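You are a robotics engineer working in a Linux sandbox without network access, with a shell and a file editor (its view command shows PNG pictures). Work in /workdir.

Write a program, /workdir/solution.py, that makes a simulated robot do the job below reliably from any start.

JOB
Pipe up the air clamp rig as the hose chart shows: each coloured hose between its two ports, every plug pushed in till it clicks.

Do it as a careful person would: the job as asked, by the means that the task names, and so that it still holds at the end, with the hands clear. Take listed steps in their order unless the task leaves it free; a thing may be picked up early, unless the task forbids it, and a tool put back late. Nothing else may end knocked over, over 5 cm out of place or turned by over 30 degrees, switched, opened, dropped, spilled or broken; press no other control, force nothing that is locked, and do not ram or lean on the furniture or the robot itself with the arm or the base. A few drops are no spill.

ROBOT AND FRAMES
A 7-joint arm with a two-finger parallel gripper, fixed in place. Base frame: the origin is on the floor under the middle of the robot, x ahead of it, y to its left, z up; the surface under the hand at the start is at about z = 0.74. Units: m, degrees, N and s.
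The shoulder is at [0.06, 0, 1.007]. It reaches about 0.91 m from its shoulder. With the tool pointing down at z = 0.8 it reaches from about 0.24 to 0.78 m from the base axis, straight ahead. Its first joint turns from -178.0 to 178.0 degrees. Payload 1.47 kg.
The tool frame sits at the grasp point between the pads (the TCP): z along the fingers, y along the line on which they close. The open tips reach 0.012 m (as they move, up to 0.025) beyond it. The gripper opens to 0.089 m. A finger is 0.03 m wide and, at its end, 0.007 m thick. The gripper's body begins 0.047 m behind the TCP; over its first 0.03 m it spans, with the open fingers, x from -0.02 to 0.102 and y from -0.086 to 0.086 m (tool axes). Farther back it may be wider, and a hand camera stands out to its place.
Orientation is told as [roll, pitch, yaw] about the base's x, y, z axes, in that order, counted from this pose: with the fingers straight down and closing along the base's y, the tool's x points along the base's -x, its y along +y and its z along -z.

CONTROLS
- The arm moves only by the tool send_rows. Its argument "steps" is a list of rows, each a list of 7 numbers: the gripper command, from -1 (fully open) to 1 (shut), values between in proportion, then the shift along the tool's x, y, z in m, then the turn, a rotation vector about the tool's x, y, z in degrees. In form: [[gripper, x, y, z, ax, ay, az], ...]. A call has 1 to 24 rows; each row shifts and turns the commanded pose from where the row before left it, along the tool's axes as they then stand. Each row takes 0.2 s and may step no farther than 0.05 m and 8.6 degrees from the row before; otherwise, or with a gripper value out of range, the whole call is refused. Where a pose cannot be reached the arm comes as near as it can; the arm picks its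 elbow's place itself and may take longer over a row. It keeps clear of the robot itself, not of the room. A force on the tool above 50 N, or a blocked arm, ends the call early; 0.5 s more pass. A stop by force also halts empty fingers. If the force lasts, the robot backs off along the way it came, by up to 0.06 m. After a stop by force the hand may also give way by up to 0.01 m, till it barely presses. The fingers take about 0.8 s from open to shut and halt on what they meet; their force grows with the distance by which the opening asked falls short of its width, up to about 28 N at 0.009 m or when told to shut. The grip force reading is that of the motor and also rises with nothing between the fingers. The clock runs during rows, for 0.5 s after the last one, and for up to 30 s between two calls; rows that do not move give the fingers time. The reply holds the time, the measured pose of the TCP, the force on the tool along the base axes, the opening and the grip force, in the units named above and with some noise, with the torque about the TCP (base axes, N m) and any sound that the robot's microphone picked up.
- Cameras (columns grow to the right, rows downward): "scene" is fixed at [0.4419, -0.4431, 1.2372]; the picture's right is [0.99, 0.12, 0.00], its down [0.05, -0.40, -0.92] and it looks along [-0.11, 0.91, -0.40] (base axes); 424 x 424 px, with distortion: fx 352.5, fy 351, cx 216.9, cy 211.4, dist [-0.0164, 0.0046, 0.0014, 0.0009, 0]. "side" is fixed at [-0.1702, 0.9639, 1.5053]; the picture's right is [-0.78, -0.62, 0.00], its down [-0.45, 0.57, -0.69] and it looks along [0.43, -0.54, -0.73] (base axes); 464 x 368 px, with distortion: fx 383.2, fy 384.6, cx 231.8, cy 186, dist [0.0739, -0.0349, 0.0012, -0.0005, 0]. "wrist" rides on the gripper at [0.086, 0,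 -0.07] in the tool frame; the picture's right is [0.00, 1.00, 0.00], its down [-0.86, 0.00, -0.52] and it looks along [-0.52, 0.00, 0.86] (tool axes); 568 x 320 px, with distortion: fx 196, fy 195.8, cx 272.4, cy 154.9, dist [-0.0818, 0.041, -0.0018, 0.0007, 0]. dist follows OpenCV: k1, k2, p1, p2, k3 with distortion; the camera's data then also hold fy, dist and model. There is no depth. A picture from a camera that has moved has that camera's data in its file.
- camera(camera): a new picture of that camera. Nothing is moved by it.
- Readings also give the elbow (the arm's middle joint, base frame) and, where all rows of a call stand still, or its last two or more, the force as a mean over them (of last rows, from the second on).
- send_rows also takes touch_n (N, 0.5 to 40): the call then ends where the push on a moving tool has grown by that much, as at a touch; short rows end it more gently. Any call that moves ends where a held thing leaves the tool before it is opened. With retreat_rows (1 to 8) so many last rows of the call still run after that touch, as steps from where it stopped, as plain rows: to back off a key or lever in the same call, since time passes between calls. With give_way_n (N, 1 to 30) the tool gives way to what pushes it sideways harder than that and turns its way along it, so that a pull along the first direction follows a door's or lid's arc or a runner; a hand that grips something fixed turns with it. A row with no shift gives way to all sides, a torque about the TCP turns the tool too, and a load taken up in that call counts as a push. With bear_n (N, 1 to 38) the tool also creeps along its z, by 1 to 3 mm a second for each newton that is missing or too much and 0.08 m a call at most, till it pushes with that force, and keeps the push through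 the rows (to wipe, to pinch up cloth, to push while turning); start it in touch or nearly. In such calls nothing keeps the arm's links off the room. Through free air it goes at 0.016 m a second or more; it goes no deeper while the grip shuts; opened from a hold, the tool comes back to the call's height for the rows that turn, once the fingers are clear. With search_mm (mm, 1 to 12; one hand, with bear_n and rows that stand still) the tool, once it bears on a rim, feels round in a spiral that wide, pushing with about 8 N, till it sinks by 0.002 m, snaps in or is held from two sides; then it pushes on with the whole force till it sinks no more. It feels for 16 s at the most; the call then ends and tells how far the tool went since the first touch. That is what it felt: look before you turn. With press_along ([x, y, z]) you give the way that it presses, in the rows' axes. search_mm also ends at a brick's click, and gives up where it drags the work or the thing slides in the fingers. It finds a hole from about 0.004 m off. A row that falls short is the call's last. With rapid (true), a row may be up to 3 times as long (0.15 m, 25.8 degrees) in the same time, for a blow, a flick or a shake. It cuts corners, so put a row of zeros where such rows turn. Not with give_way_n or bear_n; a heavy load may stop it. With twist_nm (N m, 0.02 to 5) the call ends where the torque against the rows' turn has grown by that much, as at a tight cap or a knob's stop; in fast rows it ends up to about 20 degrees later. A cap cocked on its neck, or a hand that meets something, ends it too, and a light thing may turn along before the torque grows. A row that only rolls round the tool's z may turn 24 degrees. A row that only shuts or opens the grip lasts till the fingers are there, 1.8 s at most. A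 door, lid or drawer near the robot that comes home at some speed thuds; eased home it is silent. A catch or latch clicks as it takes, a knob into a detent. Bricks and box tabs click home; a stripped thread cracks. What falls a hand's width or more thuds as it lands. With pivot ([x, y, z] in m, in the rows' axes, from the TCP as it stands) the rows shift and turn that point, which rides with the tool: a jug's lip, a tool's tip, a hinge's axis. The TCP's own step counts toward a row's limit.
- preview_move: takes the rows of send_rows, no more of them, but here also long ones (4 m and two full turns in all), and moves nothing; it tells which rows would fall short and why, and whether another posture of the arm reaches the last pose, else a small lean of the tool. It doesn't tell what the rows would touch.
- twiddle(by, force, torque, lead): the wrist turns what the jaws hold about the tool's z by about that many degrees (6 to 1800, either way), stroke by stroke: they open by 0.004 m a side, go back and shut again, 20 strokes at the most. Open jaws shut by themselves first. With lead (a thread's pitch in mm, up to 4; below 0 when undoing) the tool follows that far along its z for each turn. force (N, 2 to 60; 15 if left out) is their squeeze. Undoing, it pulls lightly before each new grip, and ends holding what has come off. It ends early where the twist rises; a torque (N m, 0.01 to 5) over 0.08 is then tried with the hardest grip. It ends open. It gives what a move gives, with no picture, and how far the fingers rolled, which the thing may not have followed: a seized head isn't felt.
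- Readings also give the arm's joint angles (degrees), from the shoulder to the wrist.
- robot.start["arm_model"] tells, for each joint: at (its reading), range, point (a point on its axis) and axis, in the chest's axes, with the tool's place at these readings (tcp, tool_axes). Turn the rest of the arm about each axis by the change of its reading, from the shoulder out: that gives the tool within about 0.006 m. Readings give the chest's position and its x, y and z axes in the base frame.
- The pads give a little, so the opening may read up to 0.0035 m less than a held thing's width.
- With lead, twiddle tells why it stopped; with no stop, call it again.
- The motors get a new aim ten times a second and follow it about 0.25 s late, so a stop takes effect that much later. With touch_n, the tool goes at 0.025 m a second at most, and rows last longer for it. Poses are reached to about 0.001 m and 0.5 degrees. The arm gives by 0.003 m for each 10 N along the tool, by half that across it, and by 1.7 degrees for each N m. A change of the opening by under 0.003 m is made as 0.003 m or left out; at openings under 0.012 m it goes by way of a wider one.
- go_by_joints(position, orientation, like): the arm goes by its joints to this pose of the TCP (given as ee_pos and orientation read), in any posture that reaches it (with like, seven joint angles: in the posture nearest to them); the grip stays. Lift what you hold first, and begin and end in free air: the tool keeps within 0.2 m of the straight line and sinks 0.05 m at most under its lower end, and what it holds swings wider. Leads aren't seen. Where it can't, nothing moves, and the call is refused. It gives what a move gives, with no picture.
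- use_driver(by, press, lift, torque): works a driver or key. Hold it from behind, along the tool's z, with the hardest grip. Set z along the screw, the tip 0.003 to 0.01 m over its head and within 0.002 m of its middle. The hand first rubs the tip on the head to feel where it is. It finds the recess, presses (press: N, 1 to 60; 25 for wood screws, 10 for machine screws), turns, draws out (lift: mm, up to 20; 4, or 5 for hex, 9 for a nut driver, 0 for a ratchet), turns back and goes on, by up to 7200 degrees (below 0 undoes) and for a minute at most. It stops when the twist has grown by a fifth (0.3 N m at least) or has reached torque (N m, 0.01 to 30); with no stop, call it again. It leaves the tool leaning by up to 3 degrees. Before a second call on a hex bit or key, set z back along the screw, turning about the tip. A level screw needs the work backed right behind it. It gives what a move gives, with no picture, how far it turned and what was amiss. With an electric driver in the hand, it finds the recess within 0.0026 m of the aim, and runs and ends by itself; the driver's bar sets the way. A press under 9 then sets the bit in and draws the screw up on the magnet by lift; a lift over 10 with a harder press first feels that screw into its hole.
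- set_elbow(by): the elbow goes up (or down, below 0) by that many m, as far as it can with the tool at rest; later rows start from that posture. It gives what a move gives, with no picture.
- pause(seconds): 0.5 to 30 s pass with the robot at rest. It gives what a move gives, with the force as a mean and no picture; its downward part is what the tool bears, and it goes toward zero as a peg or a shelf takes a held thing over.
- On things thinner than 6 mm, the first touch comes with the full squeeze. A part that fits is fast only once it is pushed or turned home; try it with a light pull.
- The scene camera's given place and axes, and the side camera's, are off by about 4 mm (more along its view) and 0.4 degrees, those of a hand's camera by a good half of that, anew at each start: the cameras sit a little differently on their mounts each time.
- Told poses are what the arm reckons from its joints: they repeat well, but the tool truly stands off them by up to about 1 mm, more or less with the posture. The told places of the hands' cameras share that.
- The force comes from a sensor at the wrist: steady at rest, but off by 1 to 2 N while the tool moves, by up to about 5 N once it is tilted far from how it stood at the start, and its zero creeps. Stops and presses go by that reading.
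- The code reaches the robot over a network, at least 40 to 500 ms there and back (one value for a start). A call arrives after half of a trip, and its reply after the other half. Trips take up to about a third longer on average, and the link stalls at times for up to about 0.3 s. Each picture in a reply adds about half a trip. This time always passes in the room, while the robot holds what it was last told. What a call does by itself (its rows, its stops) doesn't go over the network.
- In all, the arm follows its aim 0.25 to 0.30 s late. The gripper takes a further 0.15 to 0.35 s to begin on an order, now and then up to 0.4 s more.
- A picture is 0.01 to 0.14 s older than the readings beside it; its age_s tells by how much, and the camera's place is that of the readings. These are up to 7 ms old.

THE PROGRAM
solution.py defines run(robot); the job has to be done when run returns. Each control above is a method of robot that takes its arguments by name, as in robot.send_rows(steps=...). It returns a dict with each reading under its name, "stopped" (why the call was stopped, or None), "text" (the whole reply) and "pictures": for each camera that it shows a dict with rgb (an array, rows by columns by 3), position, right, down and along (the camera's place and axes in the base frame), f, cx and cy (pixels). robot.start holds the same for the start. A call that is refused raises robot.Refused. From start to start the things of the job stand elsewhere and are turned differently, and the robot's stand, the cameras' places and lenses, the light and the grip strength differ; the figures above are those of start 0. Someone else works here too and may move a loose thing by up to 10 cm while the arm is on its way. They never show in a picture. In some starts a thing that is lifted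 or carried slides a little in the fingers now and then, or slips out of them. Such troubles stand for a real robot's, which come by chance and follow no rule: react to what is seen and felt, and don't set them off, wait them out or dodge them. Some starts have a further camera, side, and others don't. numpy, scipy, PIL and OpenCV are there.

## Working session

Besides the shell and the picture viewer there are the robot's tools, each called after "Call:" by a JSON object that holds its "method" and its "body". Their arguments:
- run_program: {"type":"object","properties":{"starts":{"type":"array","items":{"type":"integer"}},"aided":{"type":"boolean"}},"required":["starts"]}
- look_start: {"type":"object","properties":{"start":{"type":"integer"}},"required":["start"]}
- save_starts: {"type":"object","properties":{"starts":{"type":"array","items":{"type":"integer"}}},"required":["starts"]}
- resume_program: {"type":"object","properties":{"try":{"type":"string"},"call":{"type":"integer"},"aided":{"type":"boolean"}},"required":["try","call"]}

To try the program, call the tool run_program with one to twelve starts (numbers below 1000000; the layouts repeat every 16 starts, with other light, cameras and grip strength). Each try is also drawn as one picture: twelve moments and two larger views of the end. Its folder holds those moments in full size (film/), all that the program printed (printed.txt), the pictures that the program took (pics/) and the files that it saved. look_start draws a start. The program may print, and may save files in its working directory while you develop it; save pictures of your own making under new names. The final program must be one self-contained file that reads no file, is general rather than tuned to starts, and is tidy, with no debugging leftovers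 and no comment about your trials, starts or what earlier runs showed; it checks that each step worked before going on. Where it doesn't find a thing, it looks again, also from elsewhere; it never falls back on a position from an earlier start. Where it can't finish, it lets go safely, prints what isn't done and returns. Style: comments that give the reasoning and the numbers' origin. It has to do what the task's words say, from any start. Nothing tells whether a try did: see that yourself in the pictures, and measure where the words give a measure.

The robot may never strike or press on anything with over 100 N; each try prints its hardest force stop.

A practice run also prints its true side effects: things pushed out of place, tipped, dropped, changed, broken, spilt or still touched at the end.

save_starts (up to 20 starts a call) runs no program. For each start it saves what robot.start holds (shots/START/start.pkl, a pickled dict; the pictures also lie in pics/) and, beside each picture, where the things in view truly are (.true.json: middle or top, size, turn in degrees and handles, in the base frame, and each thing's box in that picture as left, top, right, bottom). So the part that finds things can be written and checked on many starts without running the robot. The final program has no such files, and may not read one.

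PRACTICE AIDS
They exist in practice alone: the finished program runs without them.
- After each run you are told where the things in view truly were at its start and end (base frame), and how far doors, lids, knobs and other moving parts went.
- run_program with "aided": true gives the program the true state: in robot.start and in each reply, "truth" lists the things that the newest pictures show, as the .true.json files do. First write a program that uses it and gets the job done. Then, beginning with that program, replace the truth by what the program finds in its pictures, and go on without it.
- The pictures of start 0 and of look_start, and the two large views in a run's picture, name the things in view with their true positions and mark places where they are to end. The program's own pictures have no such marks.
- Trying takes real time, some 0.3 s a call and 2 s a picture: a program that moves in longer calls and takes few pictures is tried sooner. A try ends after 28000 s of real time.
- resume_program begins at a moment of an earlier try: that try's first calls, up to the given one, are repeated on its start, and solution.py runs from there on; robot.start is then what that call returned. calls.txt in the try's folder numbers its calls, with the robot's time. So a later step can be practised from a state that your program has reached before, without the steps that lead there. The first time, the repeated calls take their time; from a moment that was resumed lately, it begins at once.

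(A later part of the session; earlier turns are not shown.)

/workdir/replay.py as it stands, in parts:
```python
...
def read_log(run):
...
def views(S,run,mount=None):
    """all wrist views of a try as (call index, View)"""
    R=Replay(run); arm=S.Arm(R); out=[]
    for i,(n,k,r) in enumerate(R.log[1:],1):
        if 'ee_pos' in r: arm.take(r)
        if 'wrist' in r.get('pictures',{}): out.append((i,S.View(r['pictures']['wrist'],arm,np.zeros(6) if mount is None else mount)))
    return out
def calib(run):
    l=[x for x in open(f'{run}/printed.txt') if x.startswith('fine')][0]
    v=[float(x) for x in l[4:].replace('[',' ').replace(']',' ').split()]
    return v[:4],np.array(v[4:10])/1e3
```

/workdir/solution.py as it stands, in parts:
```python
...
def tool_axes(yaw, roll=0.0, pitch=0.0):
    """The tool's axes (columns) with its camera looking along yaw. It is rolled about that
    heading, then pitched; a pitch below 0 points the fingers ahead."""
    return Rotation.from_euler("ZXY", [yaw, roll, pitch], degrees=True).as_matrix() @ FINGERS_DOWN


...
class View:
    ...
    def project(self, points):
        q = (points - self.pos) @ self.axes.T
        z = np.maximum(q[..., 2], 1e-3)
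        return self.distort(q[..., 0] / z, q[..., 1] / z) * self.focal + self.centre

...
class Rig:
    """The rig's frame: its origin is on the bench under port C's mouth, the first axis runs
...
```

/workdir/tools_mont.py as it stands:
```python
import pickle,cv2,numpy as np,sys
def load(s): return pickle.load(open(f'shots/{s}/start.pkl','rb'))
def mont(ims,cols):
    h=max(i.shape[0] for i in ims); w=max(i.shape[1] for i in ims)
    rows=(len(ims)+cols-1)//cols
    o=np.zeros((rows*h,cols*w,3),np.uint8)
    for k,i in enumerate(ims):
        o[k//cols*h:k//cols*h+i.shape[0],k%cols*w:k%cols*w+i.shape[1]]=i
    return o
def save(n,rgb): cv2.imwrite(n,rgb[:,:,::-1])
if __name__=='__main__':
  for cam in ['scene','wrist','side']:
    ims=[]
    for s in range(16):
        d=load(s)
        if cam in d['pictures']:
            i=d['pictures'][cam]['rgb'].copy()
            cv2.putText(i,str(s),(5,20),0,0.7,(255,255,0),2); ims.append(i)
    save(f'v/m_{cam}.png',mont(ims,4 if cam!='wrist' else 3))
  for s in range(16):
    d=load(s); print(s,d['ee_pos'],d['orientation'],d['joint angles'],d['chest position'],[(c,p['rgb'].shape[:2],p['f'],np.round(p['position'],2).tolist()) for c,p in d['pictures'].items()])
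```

View /workdir/v/a.png

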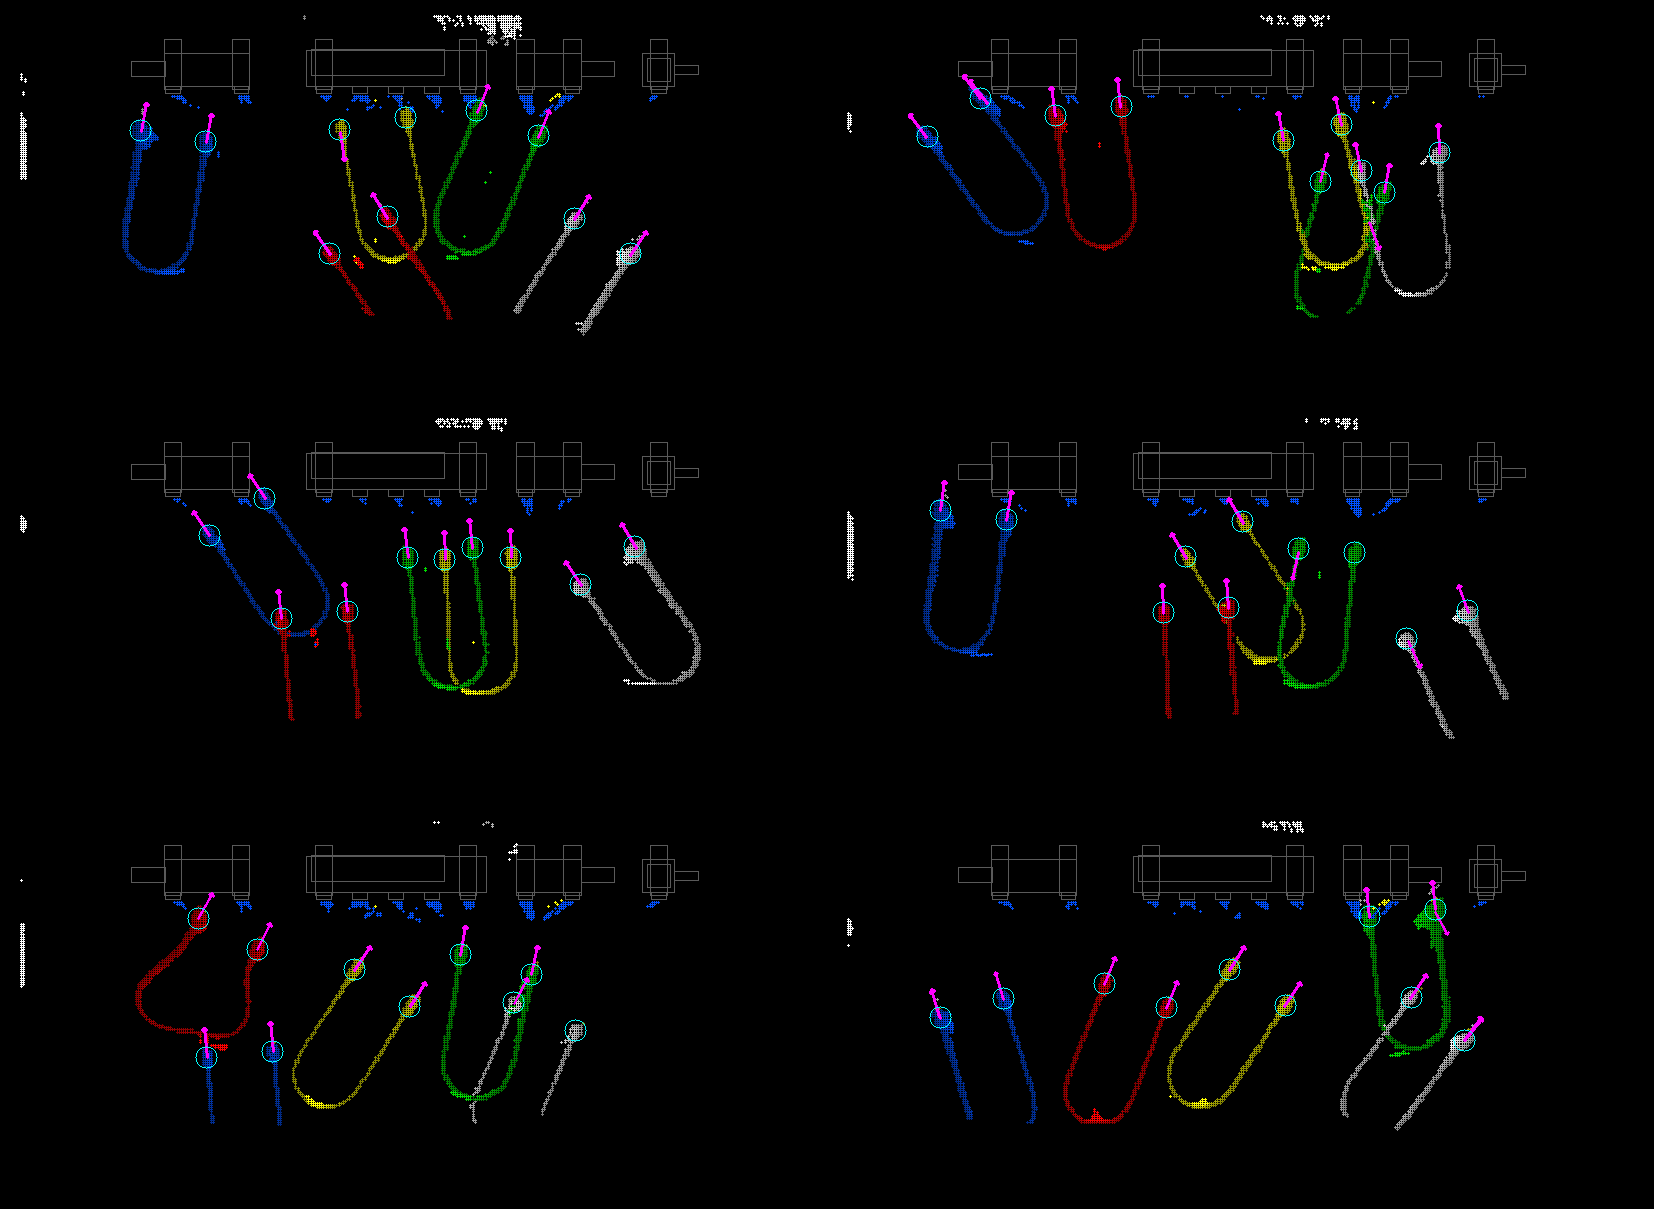

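Call:
{"method": "run_program", "body": {"starts": [14,7,2], "aided": true}}

```text
start 14: the program ran to its end; ended at 871 s after 583 calls; force stops 0; side effects: none; picture: runs/009_start14/film.png
truly, at the start (base frame, m): blue air hose middle [-0.013, 0.59, 0.744]; blue hose plug middle [0.089, 0.665, 0.747], turned -75.0 degrees; blue hose plug middle [0.113, 0.576, 0.747], turned -75.0 degrees; red air hose middle [0.169, 0.528, 0.744]; red hose plug middle [0.204, 0.65, 0.747], turned -37.0 degrees; red hose plug middle [0.277, 0.594, 0.747], turned -37.0 degrees; yellow air hose middle [0.269, 0.358, 0.744]; yellow hose plug middle [0.305, 0.479, 0.747], turned -38.0 degrees; yellow hose plug middle [0.378, 0.423, 0.747], turned -38.0 degrees; green air hose middle [0.444, 0.303, 0.744]; green hose plug middle [0.467, 0.428, 0.747], turned -32.0 degrees; green hose plug middle [0.545, 0.38, 0.747], turned -32.0 degrees; black air hose middle [0.641, 0.091, 0.744]; black hose plug middle [0.641, 0.218, 0.747], turned -21.0 degrees; black hose plug middle [0.726, 0.185, 0.747], turned -21.0 degrees
truly, at the end (base frame, m): blue air hose middle [0.235, 0.531, 0.759]; blue hose plug middle [0.291, 0.651, 0.785], turned -45.0 degrees; blue hose plug middle [0.355, 0.567, 0.747], turned -48.0 degrees; red air hose middle [0.286, 0.492, 0.755]; red hose plug middle [0.33, 0.617, 0.748], turned -42.0 degrees; red hose plug middle [0.407, 0.535, 0.785], turned -46.0 degrees; yellow air hose middle [0.455, 0.339, 0.773]; yellow hose plug middle [0.443, 0.499, 0.785], turned -44.0 degrees; yellow hose plug middle [0.616, 0.326, 0.785], turned -46.0 degrees; green air hose middle [0.436, 0.335, 0.755]; green hose plug middle [0.477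, 0.463, 0.785], turned -45.0 degrees; green hose plug middle [0.573, 0.353, 0.747], turned -60.0 degrees; black air hose middle [0.541, 0.216, 0.745]; black hose plug middle [0.526, 0.364, 0.748], turned -15.0 degrees; black hose plug middle [0.686, 0.25, 0.747], turned -55.0 degrees; hose chart middle [0.691, 0.605, 0.873], turned -42.0 degrees
 -0.4 ]
  front [244, -48, 44] yaw 0 tilt 90 | other [32, -112, 7] yaw 40 tilt 90 [-0.03 -0.3  -0.49] j [58.0, 41.0, -36.0, 95.0, 28.0, 53.0, 147.0]
  push 2.8:[0, -2, -1] 4.2:[-1, -7, 1] 7.6:[-1, -7, 0] 8.2:[-1, -10, 2] 9.0:[-2, -17, 4] 9.8:[-2, -21, 5] 10.7:[-3, -26, 6] 14.7:[-2, -23, 3] snap
survey 414
== yellow VALVE C [31, -115, 8] yaw 41 tilt 90 | other [244, -8, 45] yaw -1 tilt 90
  plan 10 -1 15
close 422 yellow 0
  down True [-0.6  0.5  0.2] gap 0.0152 j [53.0, 26.0, -4.0, 119.0, 3.0, 35.0, 142.0]
  lift 0.06 [31, -115, 67] yaw 41 tilt 90 | other [244, -8, 45] yaw -1 tilt 90 [ 0.   -0.55 -0.39]
  front [-1, -50, 44] yaw 0 tilt 90 | other [244, -8, 45] yaw -1 tilt 90 [ 0.2  -0.46 -0.51] j [51.0, 32.0, -4.0, 102.0, 23.0, 47.0, 167.0]
  push 3.5:[1, -1, 1] 4.6:[2, -5, 3] 6.0:[2, -8, 5] 8.6:[2, -8, 3] 9.8:[2, -13, 4] 10.8:[2, -18, 6] 11.6:[2, -22, 7] 15.7:[1, -17, 2] snap
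survey 469
== green VALVE D [66, -38, 7] yaw 18 tilt 90 | other [155, -20, 7] yaw 17 tilt 90
  plan 9 -1 15
close 477 green 0
  down True [-0.5  0.4  0.1] gap 0.0148 j [56.0, 37.0, -11.0, 100.0, 10.0, 44.0, 157.0]
  lift 0.06 [66, -38, 68] yaw 18 tilt 90 | other [157, -20, 8] yaw 16 tilt 90 [-0.05 -0.53 -0.45]
  front [50, -49, 45] yaw 0 tilt 90 | other [156, -20, 8] yaw 16 tilt 90 [ 0.12 -0.42 -0.49] j [50.0, 32.0, -8.0, 102.0, 26.0, 49.0, 161.0]
  push 2.9:[0, -1, 0] 4.3:[-1, -5, 3] 5.8:[-1, -8, 3] 8.5:[0, -8, 3] 9.7:[0, -14, 3] 10.8:[0, -19, 6] 14.0:[1, -21, 6] snap
survey 523
== green EJECTOR 3 [158, -20, 8] yaw 15 tilt 90 | other [49, -10, 45] yaw 0 tilt 89
  plan 0 -1 0
close 531 green 1
  down False [ 0.   0.2 13.4] gap 0.0 j [47.0, 40.0, -12.0, 93.0, 10.0, 48.0, 151.0]
  lift 0.06 [194, -19, 7] yaw -15 tilt 90 | other [49, -10, 45] yaw 0 tilt 90 [-0.16 -0.58 -0.04]
  front [194, -19, 7] yaw -15 tilt 90 | other [49, -10, 45] yaw 0 tilt 90 [-0.02 -0.34 -0.14] j [49.0, 34.0, -16.0, 100.0, 12.0, 48.0, 163.0]
  push 3.2:[0, 0, 0] 6.4:[0, 0, 0] 9.0:[0, 0, 0] 12.2:[0, 0, 0] 15.3:[0, 0, 0] 18.0:[0, 0, 0] 20.0:[0, -5, 2] 20.1:[-1, -11, 4] 20.2:[-1, -18, 6] 20.3:[-2, -26, 7] 20.4:[-2, -31, 8] 20.5:[-2, -35, 8] 20.6:[-3, -42, 8] 
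survey 582
blue ['[-216, -9, 45] yaw 0 tilt 90', '[-111, -23, 7] yaw -3 tilt 90']
red ['[-164, -6, 8] yaw 3 tilt 90', '[-52, -9, 45] yaw -1 tilt 91']
yellow ['[-1, -9, 45] yaw 1 tilt 90', '[244, -8, 45] yaw -1 tilt 90']
green ['[49, -10, 45] yaw 0 tilt 90', '[194, -19, 7] yaw -15 tilt 90']
black ['[153, -45, 8] yaw 30 tilt 86', '[347, -12, 7] yaw -10 tilt 90']

start 7: the program ran to its end; ended at 759 s after 600 calls; force stops 0; side effects: none; picture: runs/009_start7/film.png
truly, at the start (base frame, m): blue air hose middle [0.073, 0.422, 0.743]; blue hose plug middle [0.114, 0.542, 0.747], turned -40.0 degrees; blue hose plug middle [0.184, 0.483, 0.747], turned -40.0 degrees; red air hose middle [0.155, 0.609, 0.744]; red hose plug middle [0.244, 0.683, 0.747], turned -72.0 degrees; red hose plug middle [0.272, 0.595, 0.747], turned -72.0 degrees; yellow air hose middle [0.241, 0.409, 0.744]; yellow hose plug middle [0.347, 0.479, 0.747], turned -78.0 degrees; yellow hose plug middle [0.366, 0.389, 0.747], turned -78.0 degrees; green air hose middle [0.392, 0.282, 0.744]; green hose plug middle [0.465, 0.393, 0.747], turned -53.0 degrees; green hose plug middle [0.516, 0.303, 0.747], turned -56.0 degrees; black air hose middle [0.378, 0.203, 0.746]; black hose plug middle [0.471, 0.292, 0.748], turned -66.0 degrees; black hose plug middle [0.504, 0.203, 0.747], turned -68.0 degrees
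truly, at the end (base frame, m): blue air hose middle [0.249, 0.528, 0.768]; blue hose plug middle [0.291, 0.651, 0.785], turned -45.0 degrees; blue hose plug middle [0.372, 0.57, 0.785], turned -45.0 degrees; red air hose middle [0.25, 0.558, 0.77]; red hose plug middle [0.224, 0.718, 0.785], turned -44.0 degrees; yellow air hose middle [0.459, 0.35, 0.801]; yellow hose plug middle [0.443, 0.499, 0.785], turned -43.0 degrees; yellow hose plug middle [0.615, 0.326, 0.785], turned -45.0 degrees; green air hose middle [0.435, 0.335, 0.755]; green hose plug middle [0.478, 0.464, 0.785], turned -45.0 degrees; green hose plug middle [0.574, 0.348, 0.748], turned -60.0 degrees; black air hose middle [0.561, 0.239, 0.762]; black hose plug middle [0.554, 0.405, 0.748], turned -10.0 degrees; black hose plug middle [0.7, 0.241, 0.785], turned -46.0 degrees; hose chart middle [0.682, 0.576, 0.873], turned -40.0 degrees
yellow 1
  down True [ 0.2 -0.4  0.2] gap 0.0148 j [53.0, 22.0, -0.0, 125.0, 0.0, 33.0, -139.0]
  lift 0.06 [23, -142, 67] yaw -33 tilt 90 | other [-56, -91, 8] yaw -33 tilt 90 [ 0.21 -0.12  0.46]
  front [244, -47, 44] yaw 0 tilt 90 | other [10, -96, 8] yaw 48 tilt 87 [0.45 0.36 0.12] j [29.0, 34.0, 5.0, 100.0, -25.0, 46.0, -174.0]
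  push 2.1:[0, -1, 0] 3.3:[-1, -6, 2] 6.5:[-1, -6, 1] 7.7:[-1, -10, 3] 8.7:[-1, -15, 4] 9.5:[-2, -20, 5] 13.9:[-1, -17, 3] snap
survey 433
== yellow VALVE C [13, -96, 8] yaw 51 tilt 87 | other [244, -9, 45] yaw 0 tilt 90
  plan 15 -1 15
close 443 yellow 0
  down True [ 0.1  0.1 -0.7] gap 0.0152 j [58.0, 29.0, -7.0, 114.0, 5.0, 38.0, 132.0]
  lift 0.06 [13, -96, 69] yaw 52 tilt 87 | other [244, -9, 45] yaw 0 tilt 90 [ 0.5  -0.35  0.43]
  front [0, -49, 46] yaw 1 tilt 87 | other [244, -9, 45] yaw 0 tilt 90 [ 0.99 -0.62  0.61] j [55.0, 32.0, -8.0, 102.0, 27.0, 49.0, 165.0]
  push 2.8:[0, -2, 1] 3.7:[1, -6, 3] 7.3:[1, -8, 3] 7.5:[1, -12, 4] 8.1:[2, -18, 5] 8.8:[2, -23, 6] 10.1:[1, -27, 5] 11.3:[2, -30, 6] 15.5:[1, -26, 1] snap
survey 491
== green VALVE D [91, -69, 7] yaw -8 tilt 90 | other [194, -93, 7] yaw -14 tilt 90
  plan 12 0 0
close 502 green 0
  down True [ 0.5 -0.4  0.6] gap 0.0148 j [39.0, 32.0, 6.0, 109.0, -5.0, 40.0, -169.0]
  lift 0.06 [89, -69, 67] yaw -8 tilt 90 | other [194, -93, 7] yaw -14 tilt 90 [ 0.5  -0.44  0.41]
  front [50, -48, 45] yaw 0 tilt 90 | other [205, -92, 8] yaw -27 tilt 90 [ 0.86 -0.33  0.63] j [41.0, 31.0, 8.0, 102.0, -6.0, 47.0, -173.0]
  push 1.4:[0, -3, 2] 3.9:[0, -6, 2] 7.1:[1, -5, 1] 8.1:[0, -10, 3] 9.1:[1, -16, 6] 10.1:[1, -19, 5] 13.9:[0, -15, 3] snap
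survey 548
== green EJECTOR 3 [212, -93, 8] yaw -37 tilt 90 | other [49, -9, 45] yaw 0 tilt 90
  plan 9 0 -15
close 556 green 1
  down False [ 0.9 -0.1  5.6] gap 0.0148 j [36.0, 30.0, -4.0, 110.0, 4.0, 40.0, -160.0]
  lift 0.06 [210, -93, 62] yaw -37 tilt 95 | other [49, -9, 45] yaw 0 tilt 90 [ 1.27 -0.41 -0.44]
  front [179, -47, 43] yaw 0 tilt 95 | other [49, -9, 45] yaw 0 tilt 90 [ 1.25 -2.82  0.59] j [44.0, 32.0, -4.0, 102.0, -18.0, 46.0, -172.0]
  push -0.2:[1, -4, 0] -0.0:[-1, -12, 2] 
survey 599
blue ['[-215, -9, 45] yaw 0 tilt 90', '[-101, -9, 45] yaw 0 tilt 90']
red ['[-310, -9, 45] yaw 1 tilt 90', '[-51, -9, 45] yaw -1 tilt 90']
yellow ['[0, -9, 45] yaw 2 tilt 89', '[244, -10, 45] yaw 0 tilt 89']
green ['[49, -9, 45] yaw 0 tilt 90', '[199, -23, 8] yaw -15 tilt 91']
black ['[145, 3, 8] yaw 35 tilt 86', '[364, -10, 45] yaw -1 tilt 90']

start 2: the program ran to its end; ended at 189 s after 155 calls; force stops 0; side effects: none; picture: runs/009_start2/film.png
truly, at the start (base frame, m): blue air hose middle [0.143, 0.638, 0.744]; blue hose plug middle [0.117, 0.762, 0.747], turned -9.0 degrees; blue hose plug middle [0.207, 0.747, 0.747], turned -9.0 degrees; red air hose middle [0.233, 0.533, 0.744]; red hose plug middle [0.267, 0.655, 0.747], turned -37.0 degrees; red hose plug middle [0.341, 0.599, 0.747], turned -37.0 degrees; yellow air hose middle [0.439, 0.287, 0.746]; yellow hose plug middle [0.467, 0.407, 0.747], turned -35.0 degrees; yellow hose plug middle [0.539, 0.366, 0.747], turned -32.0 degrees; green air hose middle [0.391, 0.228, 0.744]; green hose plug middle [0.465, 0.328, 0.747], turned -59.0 degrees; green hose plug middle [0.517, 0.255, 0.747], turned -57.0 degrees; black air hose middle [0.492, 0.176, 0.746]; black hose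 plug middle [0.513, 0.301, 0.748], turned -32.0 degrees; black hose plug middle [0.609, 0.241, 0.747], turned -43.0 degrees
truly, at the end (base frame, m): blue air hose middle [0.143, 0.638, 0.744]; blue hose plug middle [0.117, 0.762, 0.747], turned -9.0 degrees; blue hose plug middle [0.207, 0.747, 0.747], turned -9.0 degrees; red air hose middle [0.244, 0.556, 0.771]; red hose plug middle [0.223, 0.718, 0.785], turned -45.0 degrees; red hose plug middle [0.407, 0.535, 0.785], turned -46.0 degrees; yellow air hose middle [0.439, 0.287, 0.746]; yellow hose plug middle [0.467, 0.407, 0.747], turned -35.0 degrees; yellow hose plug middle [0.539, 0.366, 0.747], turned -32.0 degrees; green air hose middle [0.391, 0.228, 0.744]; green hose plug middle [0.465, 0.328, 0.747], turned -59.0 degrees; green hose plug middle [0.517, 0.255, 0.747], turned -57.0 degrees; black air hose middle [0.492, 0.176, 0.746]; black hose plug middle [0.513, 0.301, 0.748], turned -32.0 degrees; black hose plug middle [0.609, 0.241, 0.747], turned -43.0 degrees; hose chart middle [0.558, 0.677, 0.873], turned -47.0 degrees
fine [0.4483 0.5065 0.7401] 45.08 [ 1.9 -1.  -0.8 -2.1 -0.7  2.2] 39 0.0690612452733177
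survey 45
== red VALVE B [-141, -10, 7] yaw 8 tilt 90 | other [-233, -23, 7] yaw 8 tilt 90
  plan 0 0 0
close 53 red 1
  down True [ 0.2 -0.3  0.1] gap 0.0148 j [60.0, 49.0, 7.0, 79.0, -7.0, 53.0, -164.0]
  lift 0.06 [-141, -10, 68] yaw 8 tilt 90 | other [-235, -24, 8] yaw 8 tilt 90 [-0.42  0.01 -0.26]
  front [-50, -48, 46] yaw -0 tilt 90 | other [-231, -24, 7] yaw 23 tilt 90 [ 0.1   0.36 -0.43] j [53.0, 34.0, 6.0, 98.0, -4.0, 48.0, -164.0]
  push 2.2:[0, -2, -1] 3.7:[1, -7, 1] 4.9:[1, -11, 2] 7.8:[1, -11, 2] 8.6:[2, -17, 4] 9.4:[2, -21, 5] 10.3:[2, -26, 5] 13.8:[1, -22, 2] snap
survey 98
== red CLAMP 1 [-230, -23, 7] yaw 24 tilt 90 | other [-49, -10, 45] yaw -0 tilt 89
  plan 17 0 15
close 106 red 0
  down True [0.3 0.2 0.3] gap 0.0148 j [65.0, 55.0, 12.0, 68.0, -12.0, 58.0, -171.0]
  lift 0.06 [-230, -24, 67] yaw 24 tilt 90 | other [-49, -10, 45] yaw -0 tilt 90 [ 0.09  0.07 -0.21]
  front [-308, -48, 46] yaw -0 tilt 90 | other [-49, -9, 45] yaw -0 tilt 90 [ 1.03  0.37 -0.75] j [65.0, 50.0, 16.0, 76.0, 2.0, 48.0, -152.0]
  push 2.4:[2, -3, 2] 4.7:[3, -6, 2] 5.4:[3, -8, 2] 8.5:[2, -8, 2] 9.5:[4, -13, 4] 10.2:[5, -17, 4] 10.7:[4, -20, 3] 14.9:[3, -18, 3] snap
survey 154
== blue VALVE A [-341, 0, 7] yaw 36 tilt 90 | other [-415, -53, 7] yaw 36 tilt 90
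Traceback (most recent call last):
  File "solution.py", line 731, in run
    _run(lr)
    ~~~~^^^^
  File "solution.py", line 674, in run
    sw,w,roll,y0,y1=best; print('  plan',round(sw),w,roll)
                                         ~~~~~^^^^
OverflowError: cannot convert float infinity to integer
Traceback (most recent call last):
  File "solution.py", line 731, in run
    _run(lr)
    ~~~~^^^^
  File "solution.py", line 674, in run
    sw,w,roll,y0,y1=best; print('  plan',round(sw),w,roll)
                                         ~~~~~^^^^
OverflowError: cannot convert float infinity to integer
```

```bash
cd /workdir && grep -v '^survey\|^close' runs/009_start14/printed.txt | cut -c1-175 | head -44; echo; grep -v '^survey\|^close' runs/009_start7/printed.txt | cut -c1-175 | sed -n 14,38p
```

```text
fine [0.4497 0.5046 0.7397] 44.84 [-2.5  0.7 -0.6  0.1  0.2 -0.6] 41 0.15775391483552426
== red VALVE B [-185, -59, 7] yaw 8 tilt 90 | other [-276, -72, 7] yaw 8 tilt 90
  plan 0 0 0
  down True [-0.6 -0.1  1. ] gap 0.0148 j [63.0, 44.0, 9.0, 89.0, -7.0, 49.0, -159.0]
  lift 0.06 [-187, -59, 66] yaw 8 tilt 93 | other [-279, -72, 8] yaw 8 tilt 90 [-0.17 -0.26 -0.04]
  front [-52, -47, 44] yaw 0 tilt 93 | other [-264, -71, 7] yaw 38 tilt 90 [-0.02  0.01 -0.3 ] j [54.0, 34.0, 4.0, 98.0, -4.0, 48.0, -165.0]
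  push 1.8:[0, -1, 0] 3.7:[0, -7, 1] 6.9:[1, -7, 1] 7.1:[1, -11, 2] 8.3:[2, -17, 5] 9.2:[2, -22, 5] 9.8:[2, -26, 6] 10.9:[2, -31, 6] 14.6:[1, -27, 2] snap
== red CLAMP 1 [-259, -70, 7] yaw 41 tilt 90 | other [-51, -10, 44] yaw 0 tilt 92
  plan 38 0 15
  down True [-0.1  0.2  0. ] gap 0.0148 j [48.0, 57.0, 41.0, 78.0, -39.0, 59.0, -170.0]
  lift 0.06 [-258, -72, 69] yaw 39 tilt 108 | other [-51, -10, 44] yaw 0 tilt 92 [ 0.06 -0.22 -0.16]
  front [-310, -51, 48] yaw -2 tilt 107 | other [-52, -9, 45] yaw -1 tilt 92 [ 0.3  -0.23 -0.13] j [49.0, 57.0, 41.0, 74.0, -26.0, 52.0, -138.0]
  push 3.5:[0, 0, 0] 4.6:[2, -5, 2] 4.7:[4, -11, 4] 
== blue VALVE A [-288, -188, 7] yaw -30 tilt 90 | other [-368, -143, 7] yaw -30 tilt 90
  plan 0 0 0
  down True [-0.1  0.4  0.4] gap 0.0148 j [81.0, 36.0, 6.0, 103.0, -6.0, 42.0, -105.0]
  lift 0.06 [-288, -188, 67] yaw -30 tilt 90 | other [-370, -141, 8] yaw -30 tilt 90 [ 0.14 -0.32 -0.24]
  front [-101, -49, 43] yaw 0 tilt 112 | other [-346, -119, 7] yaw 53 tilt 90 [ 0.03 -0.1  -0.31] j [56.0, 36.0, 8.0, 95.0, -6.0, 50.0, -159.0]
  push 1.3:[0, -4, 0] 2.6:[1, -7, -2] 3.5:[1, -10, -1] 3.7:[2, -17, 1] 
== blue CLAMP 2 [-336, -116, 7] yaw 55 tilt 90 | other [-108, -22, 8] yaw -7 tilt 90
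  plan 46 0 0
  down True [ 0.8 -0.8 -0.2] gap 0.0148 j [48.0, 67.0, 59.0, 74.0, -58.0, 69.0, -170.0]
  lift 0.06 [-338, -115, 68] yaw 55 tilt 90 | other [-106, -22, 8] yaw -9 tilt 90 [ 0.18 -0.4  -0.36]
  front [-217, -47, 45] yaw 0 tilt 90 | other [-111, -23, 7] yaw -5 tilt 90 [ 0.12 -0.08 -0.33] j [38.0, 59.0, 54.0, 77.0, -49.0, 68.0, -128.0]
  push 2.4:[1, -3, 2] 3.4:[1, -6, 2] 6.7:[2, -6, 0] 7.7:[3, -11, 2] 8.5:[4, -15, 3] 9.6:[5, -20, 4] 13.7:[2, -16, 2] snap
== black VALVE P [338, -66, 7] yaw 24 tilt 90 | other [421, -29, 7] yaw 24 tilt 90
  plan 13 -1 0
  down True [-0.1 -0.4  0.8] gap 0.0148 j [32.0, 43.0, -15.0, 91.0, 14.0, 48.0, 122.0]
  lift 0.06 [337, -66, 66] yaw 24 tilt 90 | other [424, -28, 8] yaw 24 tilt 90 [-0.12 -0.45 -0.26]
  front [100, -49, 45] yaw 0 tilt 90 | other [294, -77, 8] yaw -36 tilt 90 [ 0.17 -0.26 -0.47] j [59.0, 32.0, -18.0, 103.0, 12.0, 47.0, 170.0]
  push 1.1:[-1, -6, 3] 1.3:[-1, -14, 5] 
== black REGULATOR OUT [292, -76, 7] yaw -37 tilt 90 | other [105, -21, 7] yaw 2 tilt 90
  plan 31 -1 0
  down True [-0.4  0.3  0.4] gap 0.0148 j [66.0, 51.0, -51.0, 98.0, 48.0, 56.0, 168.0]
  lift 0.06 [291, -76, 67] yaw -37 tilt 90 | other [103, -22, 8] yaw 3 tilt 90 [ 0.02 -0.44 -0.47]
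  front [364, -49, 46] yaw 0 tilt 94 | other [146, -48, 8] yaw 34 tilt 87 [ 0.12 -0.2  -0.42] j [50.0, 53.0, -46.0, 80.0, 40.0, 64.0, 133.0]
  push 1.0:[-1, -5, 1] 1.1:[-3, -12, 3] 
== yellow EJECTOR 4 [7, -108, 7] yaw 7 tilt 90 | other [-84, -121, 7] yaw 7 tilt 90
  plan 8 -1 0
  down True [-0.8  0.1  0.4] gap 0.0148 j [83.0, 31.0, -31.0, 117.0, 25.0, 39.0, 164.0]
  lift 0.06 [7, -108, 67] yaw 7 tilt 90 | other [-86, -120, 8] yaw 8 tilt 90 [-0.09 -0.49 -0.4 ]
  front [244, -48, 44] yaw 0 tilt 90 | other [32, -112, 7] yaw 40 tilt 90 [-0.03 -0.3  -0.49] j [58.0, 41.0, -36.0, 95.0, 28.0, 53.0, 147.0]
  push 2.8:[0, -2, -1] 4.2:[-1, -7, 1] 7.6:[-1, -7, 0] 8.2:[-1, -10, 2] 9.0:[-2, -17, 4] 9.8:[-2, -21, 5] 10.7:[-3, -26, 6] 14.7:[-2, -23, 3] snap
== yellow VALVE C [31, -115, 8] yaw 41 tilt 90 | other [244, -8, 45] yaw -1 tilt 90

== blue VALVE A [-167, -205, 7] yaw 2 tilt 90 | other [-263, -212, 7] yaw 5 tilt 90
  plan 0 0 0
  down True [-0.2  0.5  0.6] gap 0.0148 j [65.0, 22.0, 11.0, 125.0, -8.0, 33.0, -145.0]
  lift 0.06 [-167, -205, 66] yaw 2 tilt 90 | other [-266, -212, 8] yaw 5 tilt 90 [-0.03 -0.02  0.06]
  front [-101, -48, 45] yaw 0 tilt 90 | other [-286, -196, 7] yaw 65 tilt 90 [0.43 0.26 0.  ] j [57.0, 36.0, 6.0, 94.0, -5.0, 50.0, -159.0]
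  push 2.1:[0, -4, 2] 3.3:[1, -8, 3] 6.4:[1, -7, 2] 7.2:[1, -12, 4] 7.9:[2, -17, 5] 8.7:[3, -22, 7] 9.8:[3, -26, 6] 13.5:[1, -22, 2] snap
== blue CLAMP 2 [-286, -195, 8] yaw 74 tilt 90 | other [-101, -9, 45] yaw 1 tilt 89
  plan 60 -1 15
  down True [ 0.1  0.2 -0.2] gap 0.0152 j [78.0, 34.0, 7.0, 106.0, -6.0, 41.0, 149.0]
  lift 0.06 [-287, -195, 68] yaw 74 tilt 90 | other [-101, -9, 45] yaw 1 tilt 89 [0.31 0.33 0.4 ]
  front [-214, -49, 44] yaw 0 tilt 90 | other [-101, -9, 45] yaw 0 tilt 90 [0.37 0.18 0.38] j [97.0, 48.0, -40.0, 87.0, 53.0, 58.0, 174.0]
  push 2.7:[0, -1, 1] 3.9:[0, -6, 2] 4.7:[1, -10, 3] 7.9:[1, -10, 3] 8.6:[2, -15, 3] 9.3:[3, -21, 5] 10.4:[4, -26, 6] 14.7:[2, -21, 3] snap
== black VALVE P [166, -136, 8] yaw -21 tilt 90 | other [252, -175, 7] yaw -23 tilt 90
  plan 14 0 -15
  down False [1.2 0.5 5.1] gap 0.0148 j [37.0, 22.0, -1.0, 123.0, 0.0, 34.0, -168.0]
  lift 0.06 [164, -137, 61] yaw -21 tilt 90 | other [254, -177, 8] yaw -23 tilt 90 [0.06 0.43 0.42]
  front [101, -50, 39] yaw 0 tilt 90 | other [265, -165, 7] yaw -51 tilt 90 [ 0.17  0.95 -0.05] j [49.0, 32.0, -1.0, 102.0, -19.0, 49.0, -164.0]
  push 1.0:[0, -6, 2] 1.2:[0, -12, 4] 
== black REGULATOR OUT [269, -161, 7] yaw -58 tilt 90 | other [128, -42, 8] yaw -22 tilt 88
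  plan 48 0 -15
  down True [ 0.5 -0.4  0.5] gap 0.0148 j [33.0, 24.0, -9.0, 122.0, 7.0, 34.0, -148.0]
  lift 0.06 [268, -161, 66] yaw -58 tilt 90 | other [127, -40, 8] yaw -22 tilt 88 [0.05 0.32 0.36]
  front [364, -48, 45] yaw 0 tilt 90 | other [144, -55, 9] yaw 35 tilt 83 [ 0.12  0.82 -0.09] j [-3.0, 45.0, 35.0, 88.0, -47.0, 56.0, -174.0]
  push 2.1:[0, -2, 0] 3.8:[-2, -8, 2] 6.7:[-1, -7, 1] 7.6:[-2, -12, 2] 8.5:[-3, -17, 5] 9.2:[-4, -22, 5] 13.7:[-2, -17, 2] snap
== yellow EJECTOR 4 [23, -142, 7] yaw -33 tilt 90 | other [-54, -91, 7] yaw -33 tilt 90
```

View /workdir/runs/009_start7/film.png

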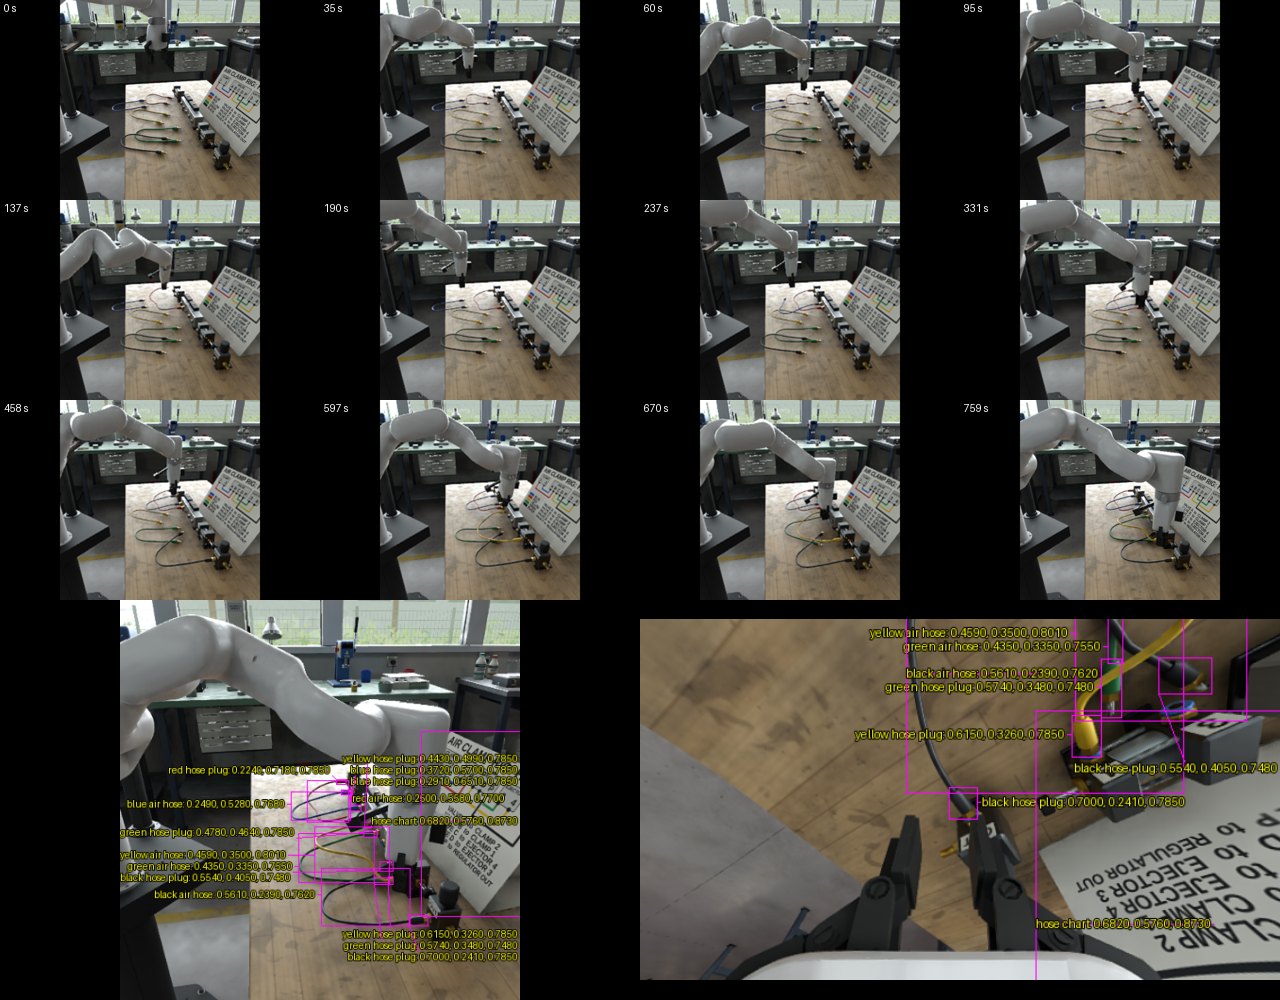

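```bash
cd /workdir && cat > t6.py <<'EOF'
import solution as S,sys
from replay import *
from tools_mont import *
def inhand(run):
    r,m=calib(run); rig=S.Rig(*r); log=read_log(run); out=[]
    for i,v in views(S,run,m):
        if 0.012<v.gap<0.018:
            T=log[i][2]['truth']; T=T['things'] if isinstance(T,dict) else T
            p=min((x for x in T if x['name'].endswith('hose plug')),key=lambda x:np.linalg.norm(np.array(x['centre'])-v.tool_pos))
            out.append((i,v,p,rig))
    return out
if __name__=='__main__':
    ims=[]
    for i,v,p,rig in inhand(sys.argv[1])[:int(sys.argv[2])]:
        c=v.project(v.tool_pos+v.tool_axes@[-0.012,0,0.02]).astype(int)
        im=cv2.resize(v.rgb[c[1]-62:c[1]+50,c[0]-26:c[0]+26],None,fx=4,fy=4,interpolation=cv2.INTER_CUBIC)
        cv2.putText(im,f"{i} t{p['tilt']}",(3,16),0,.55,(255,255,0),2); ims.append(im)
    save('v/a.png',mont(ims,8))
EOF
python t6.py runs/009_start14 24
```

```text
(no output)
```

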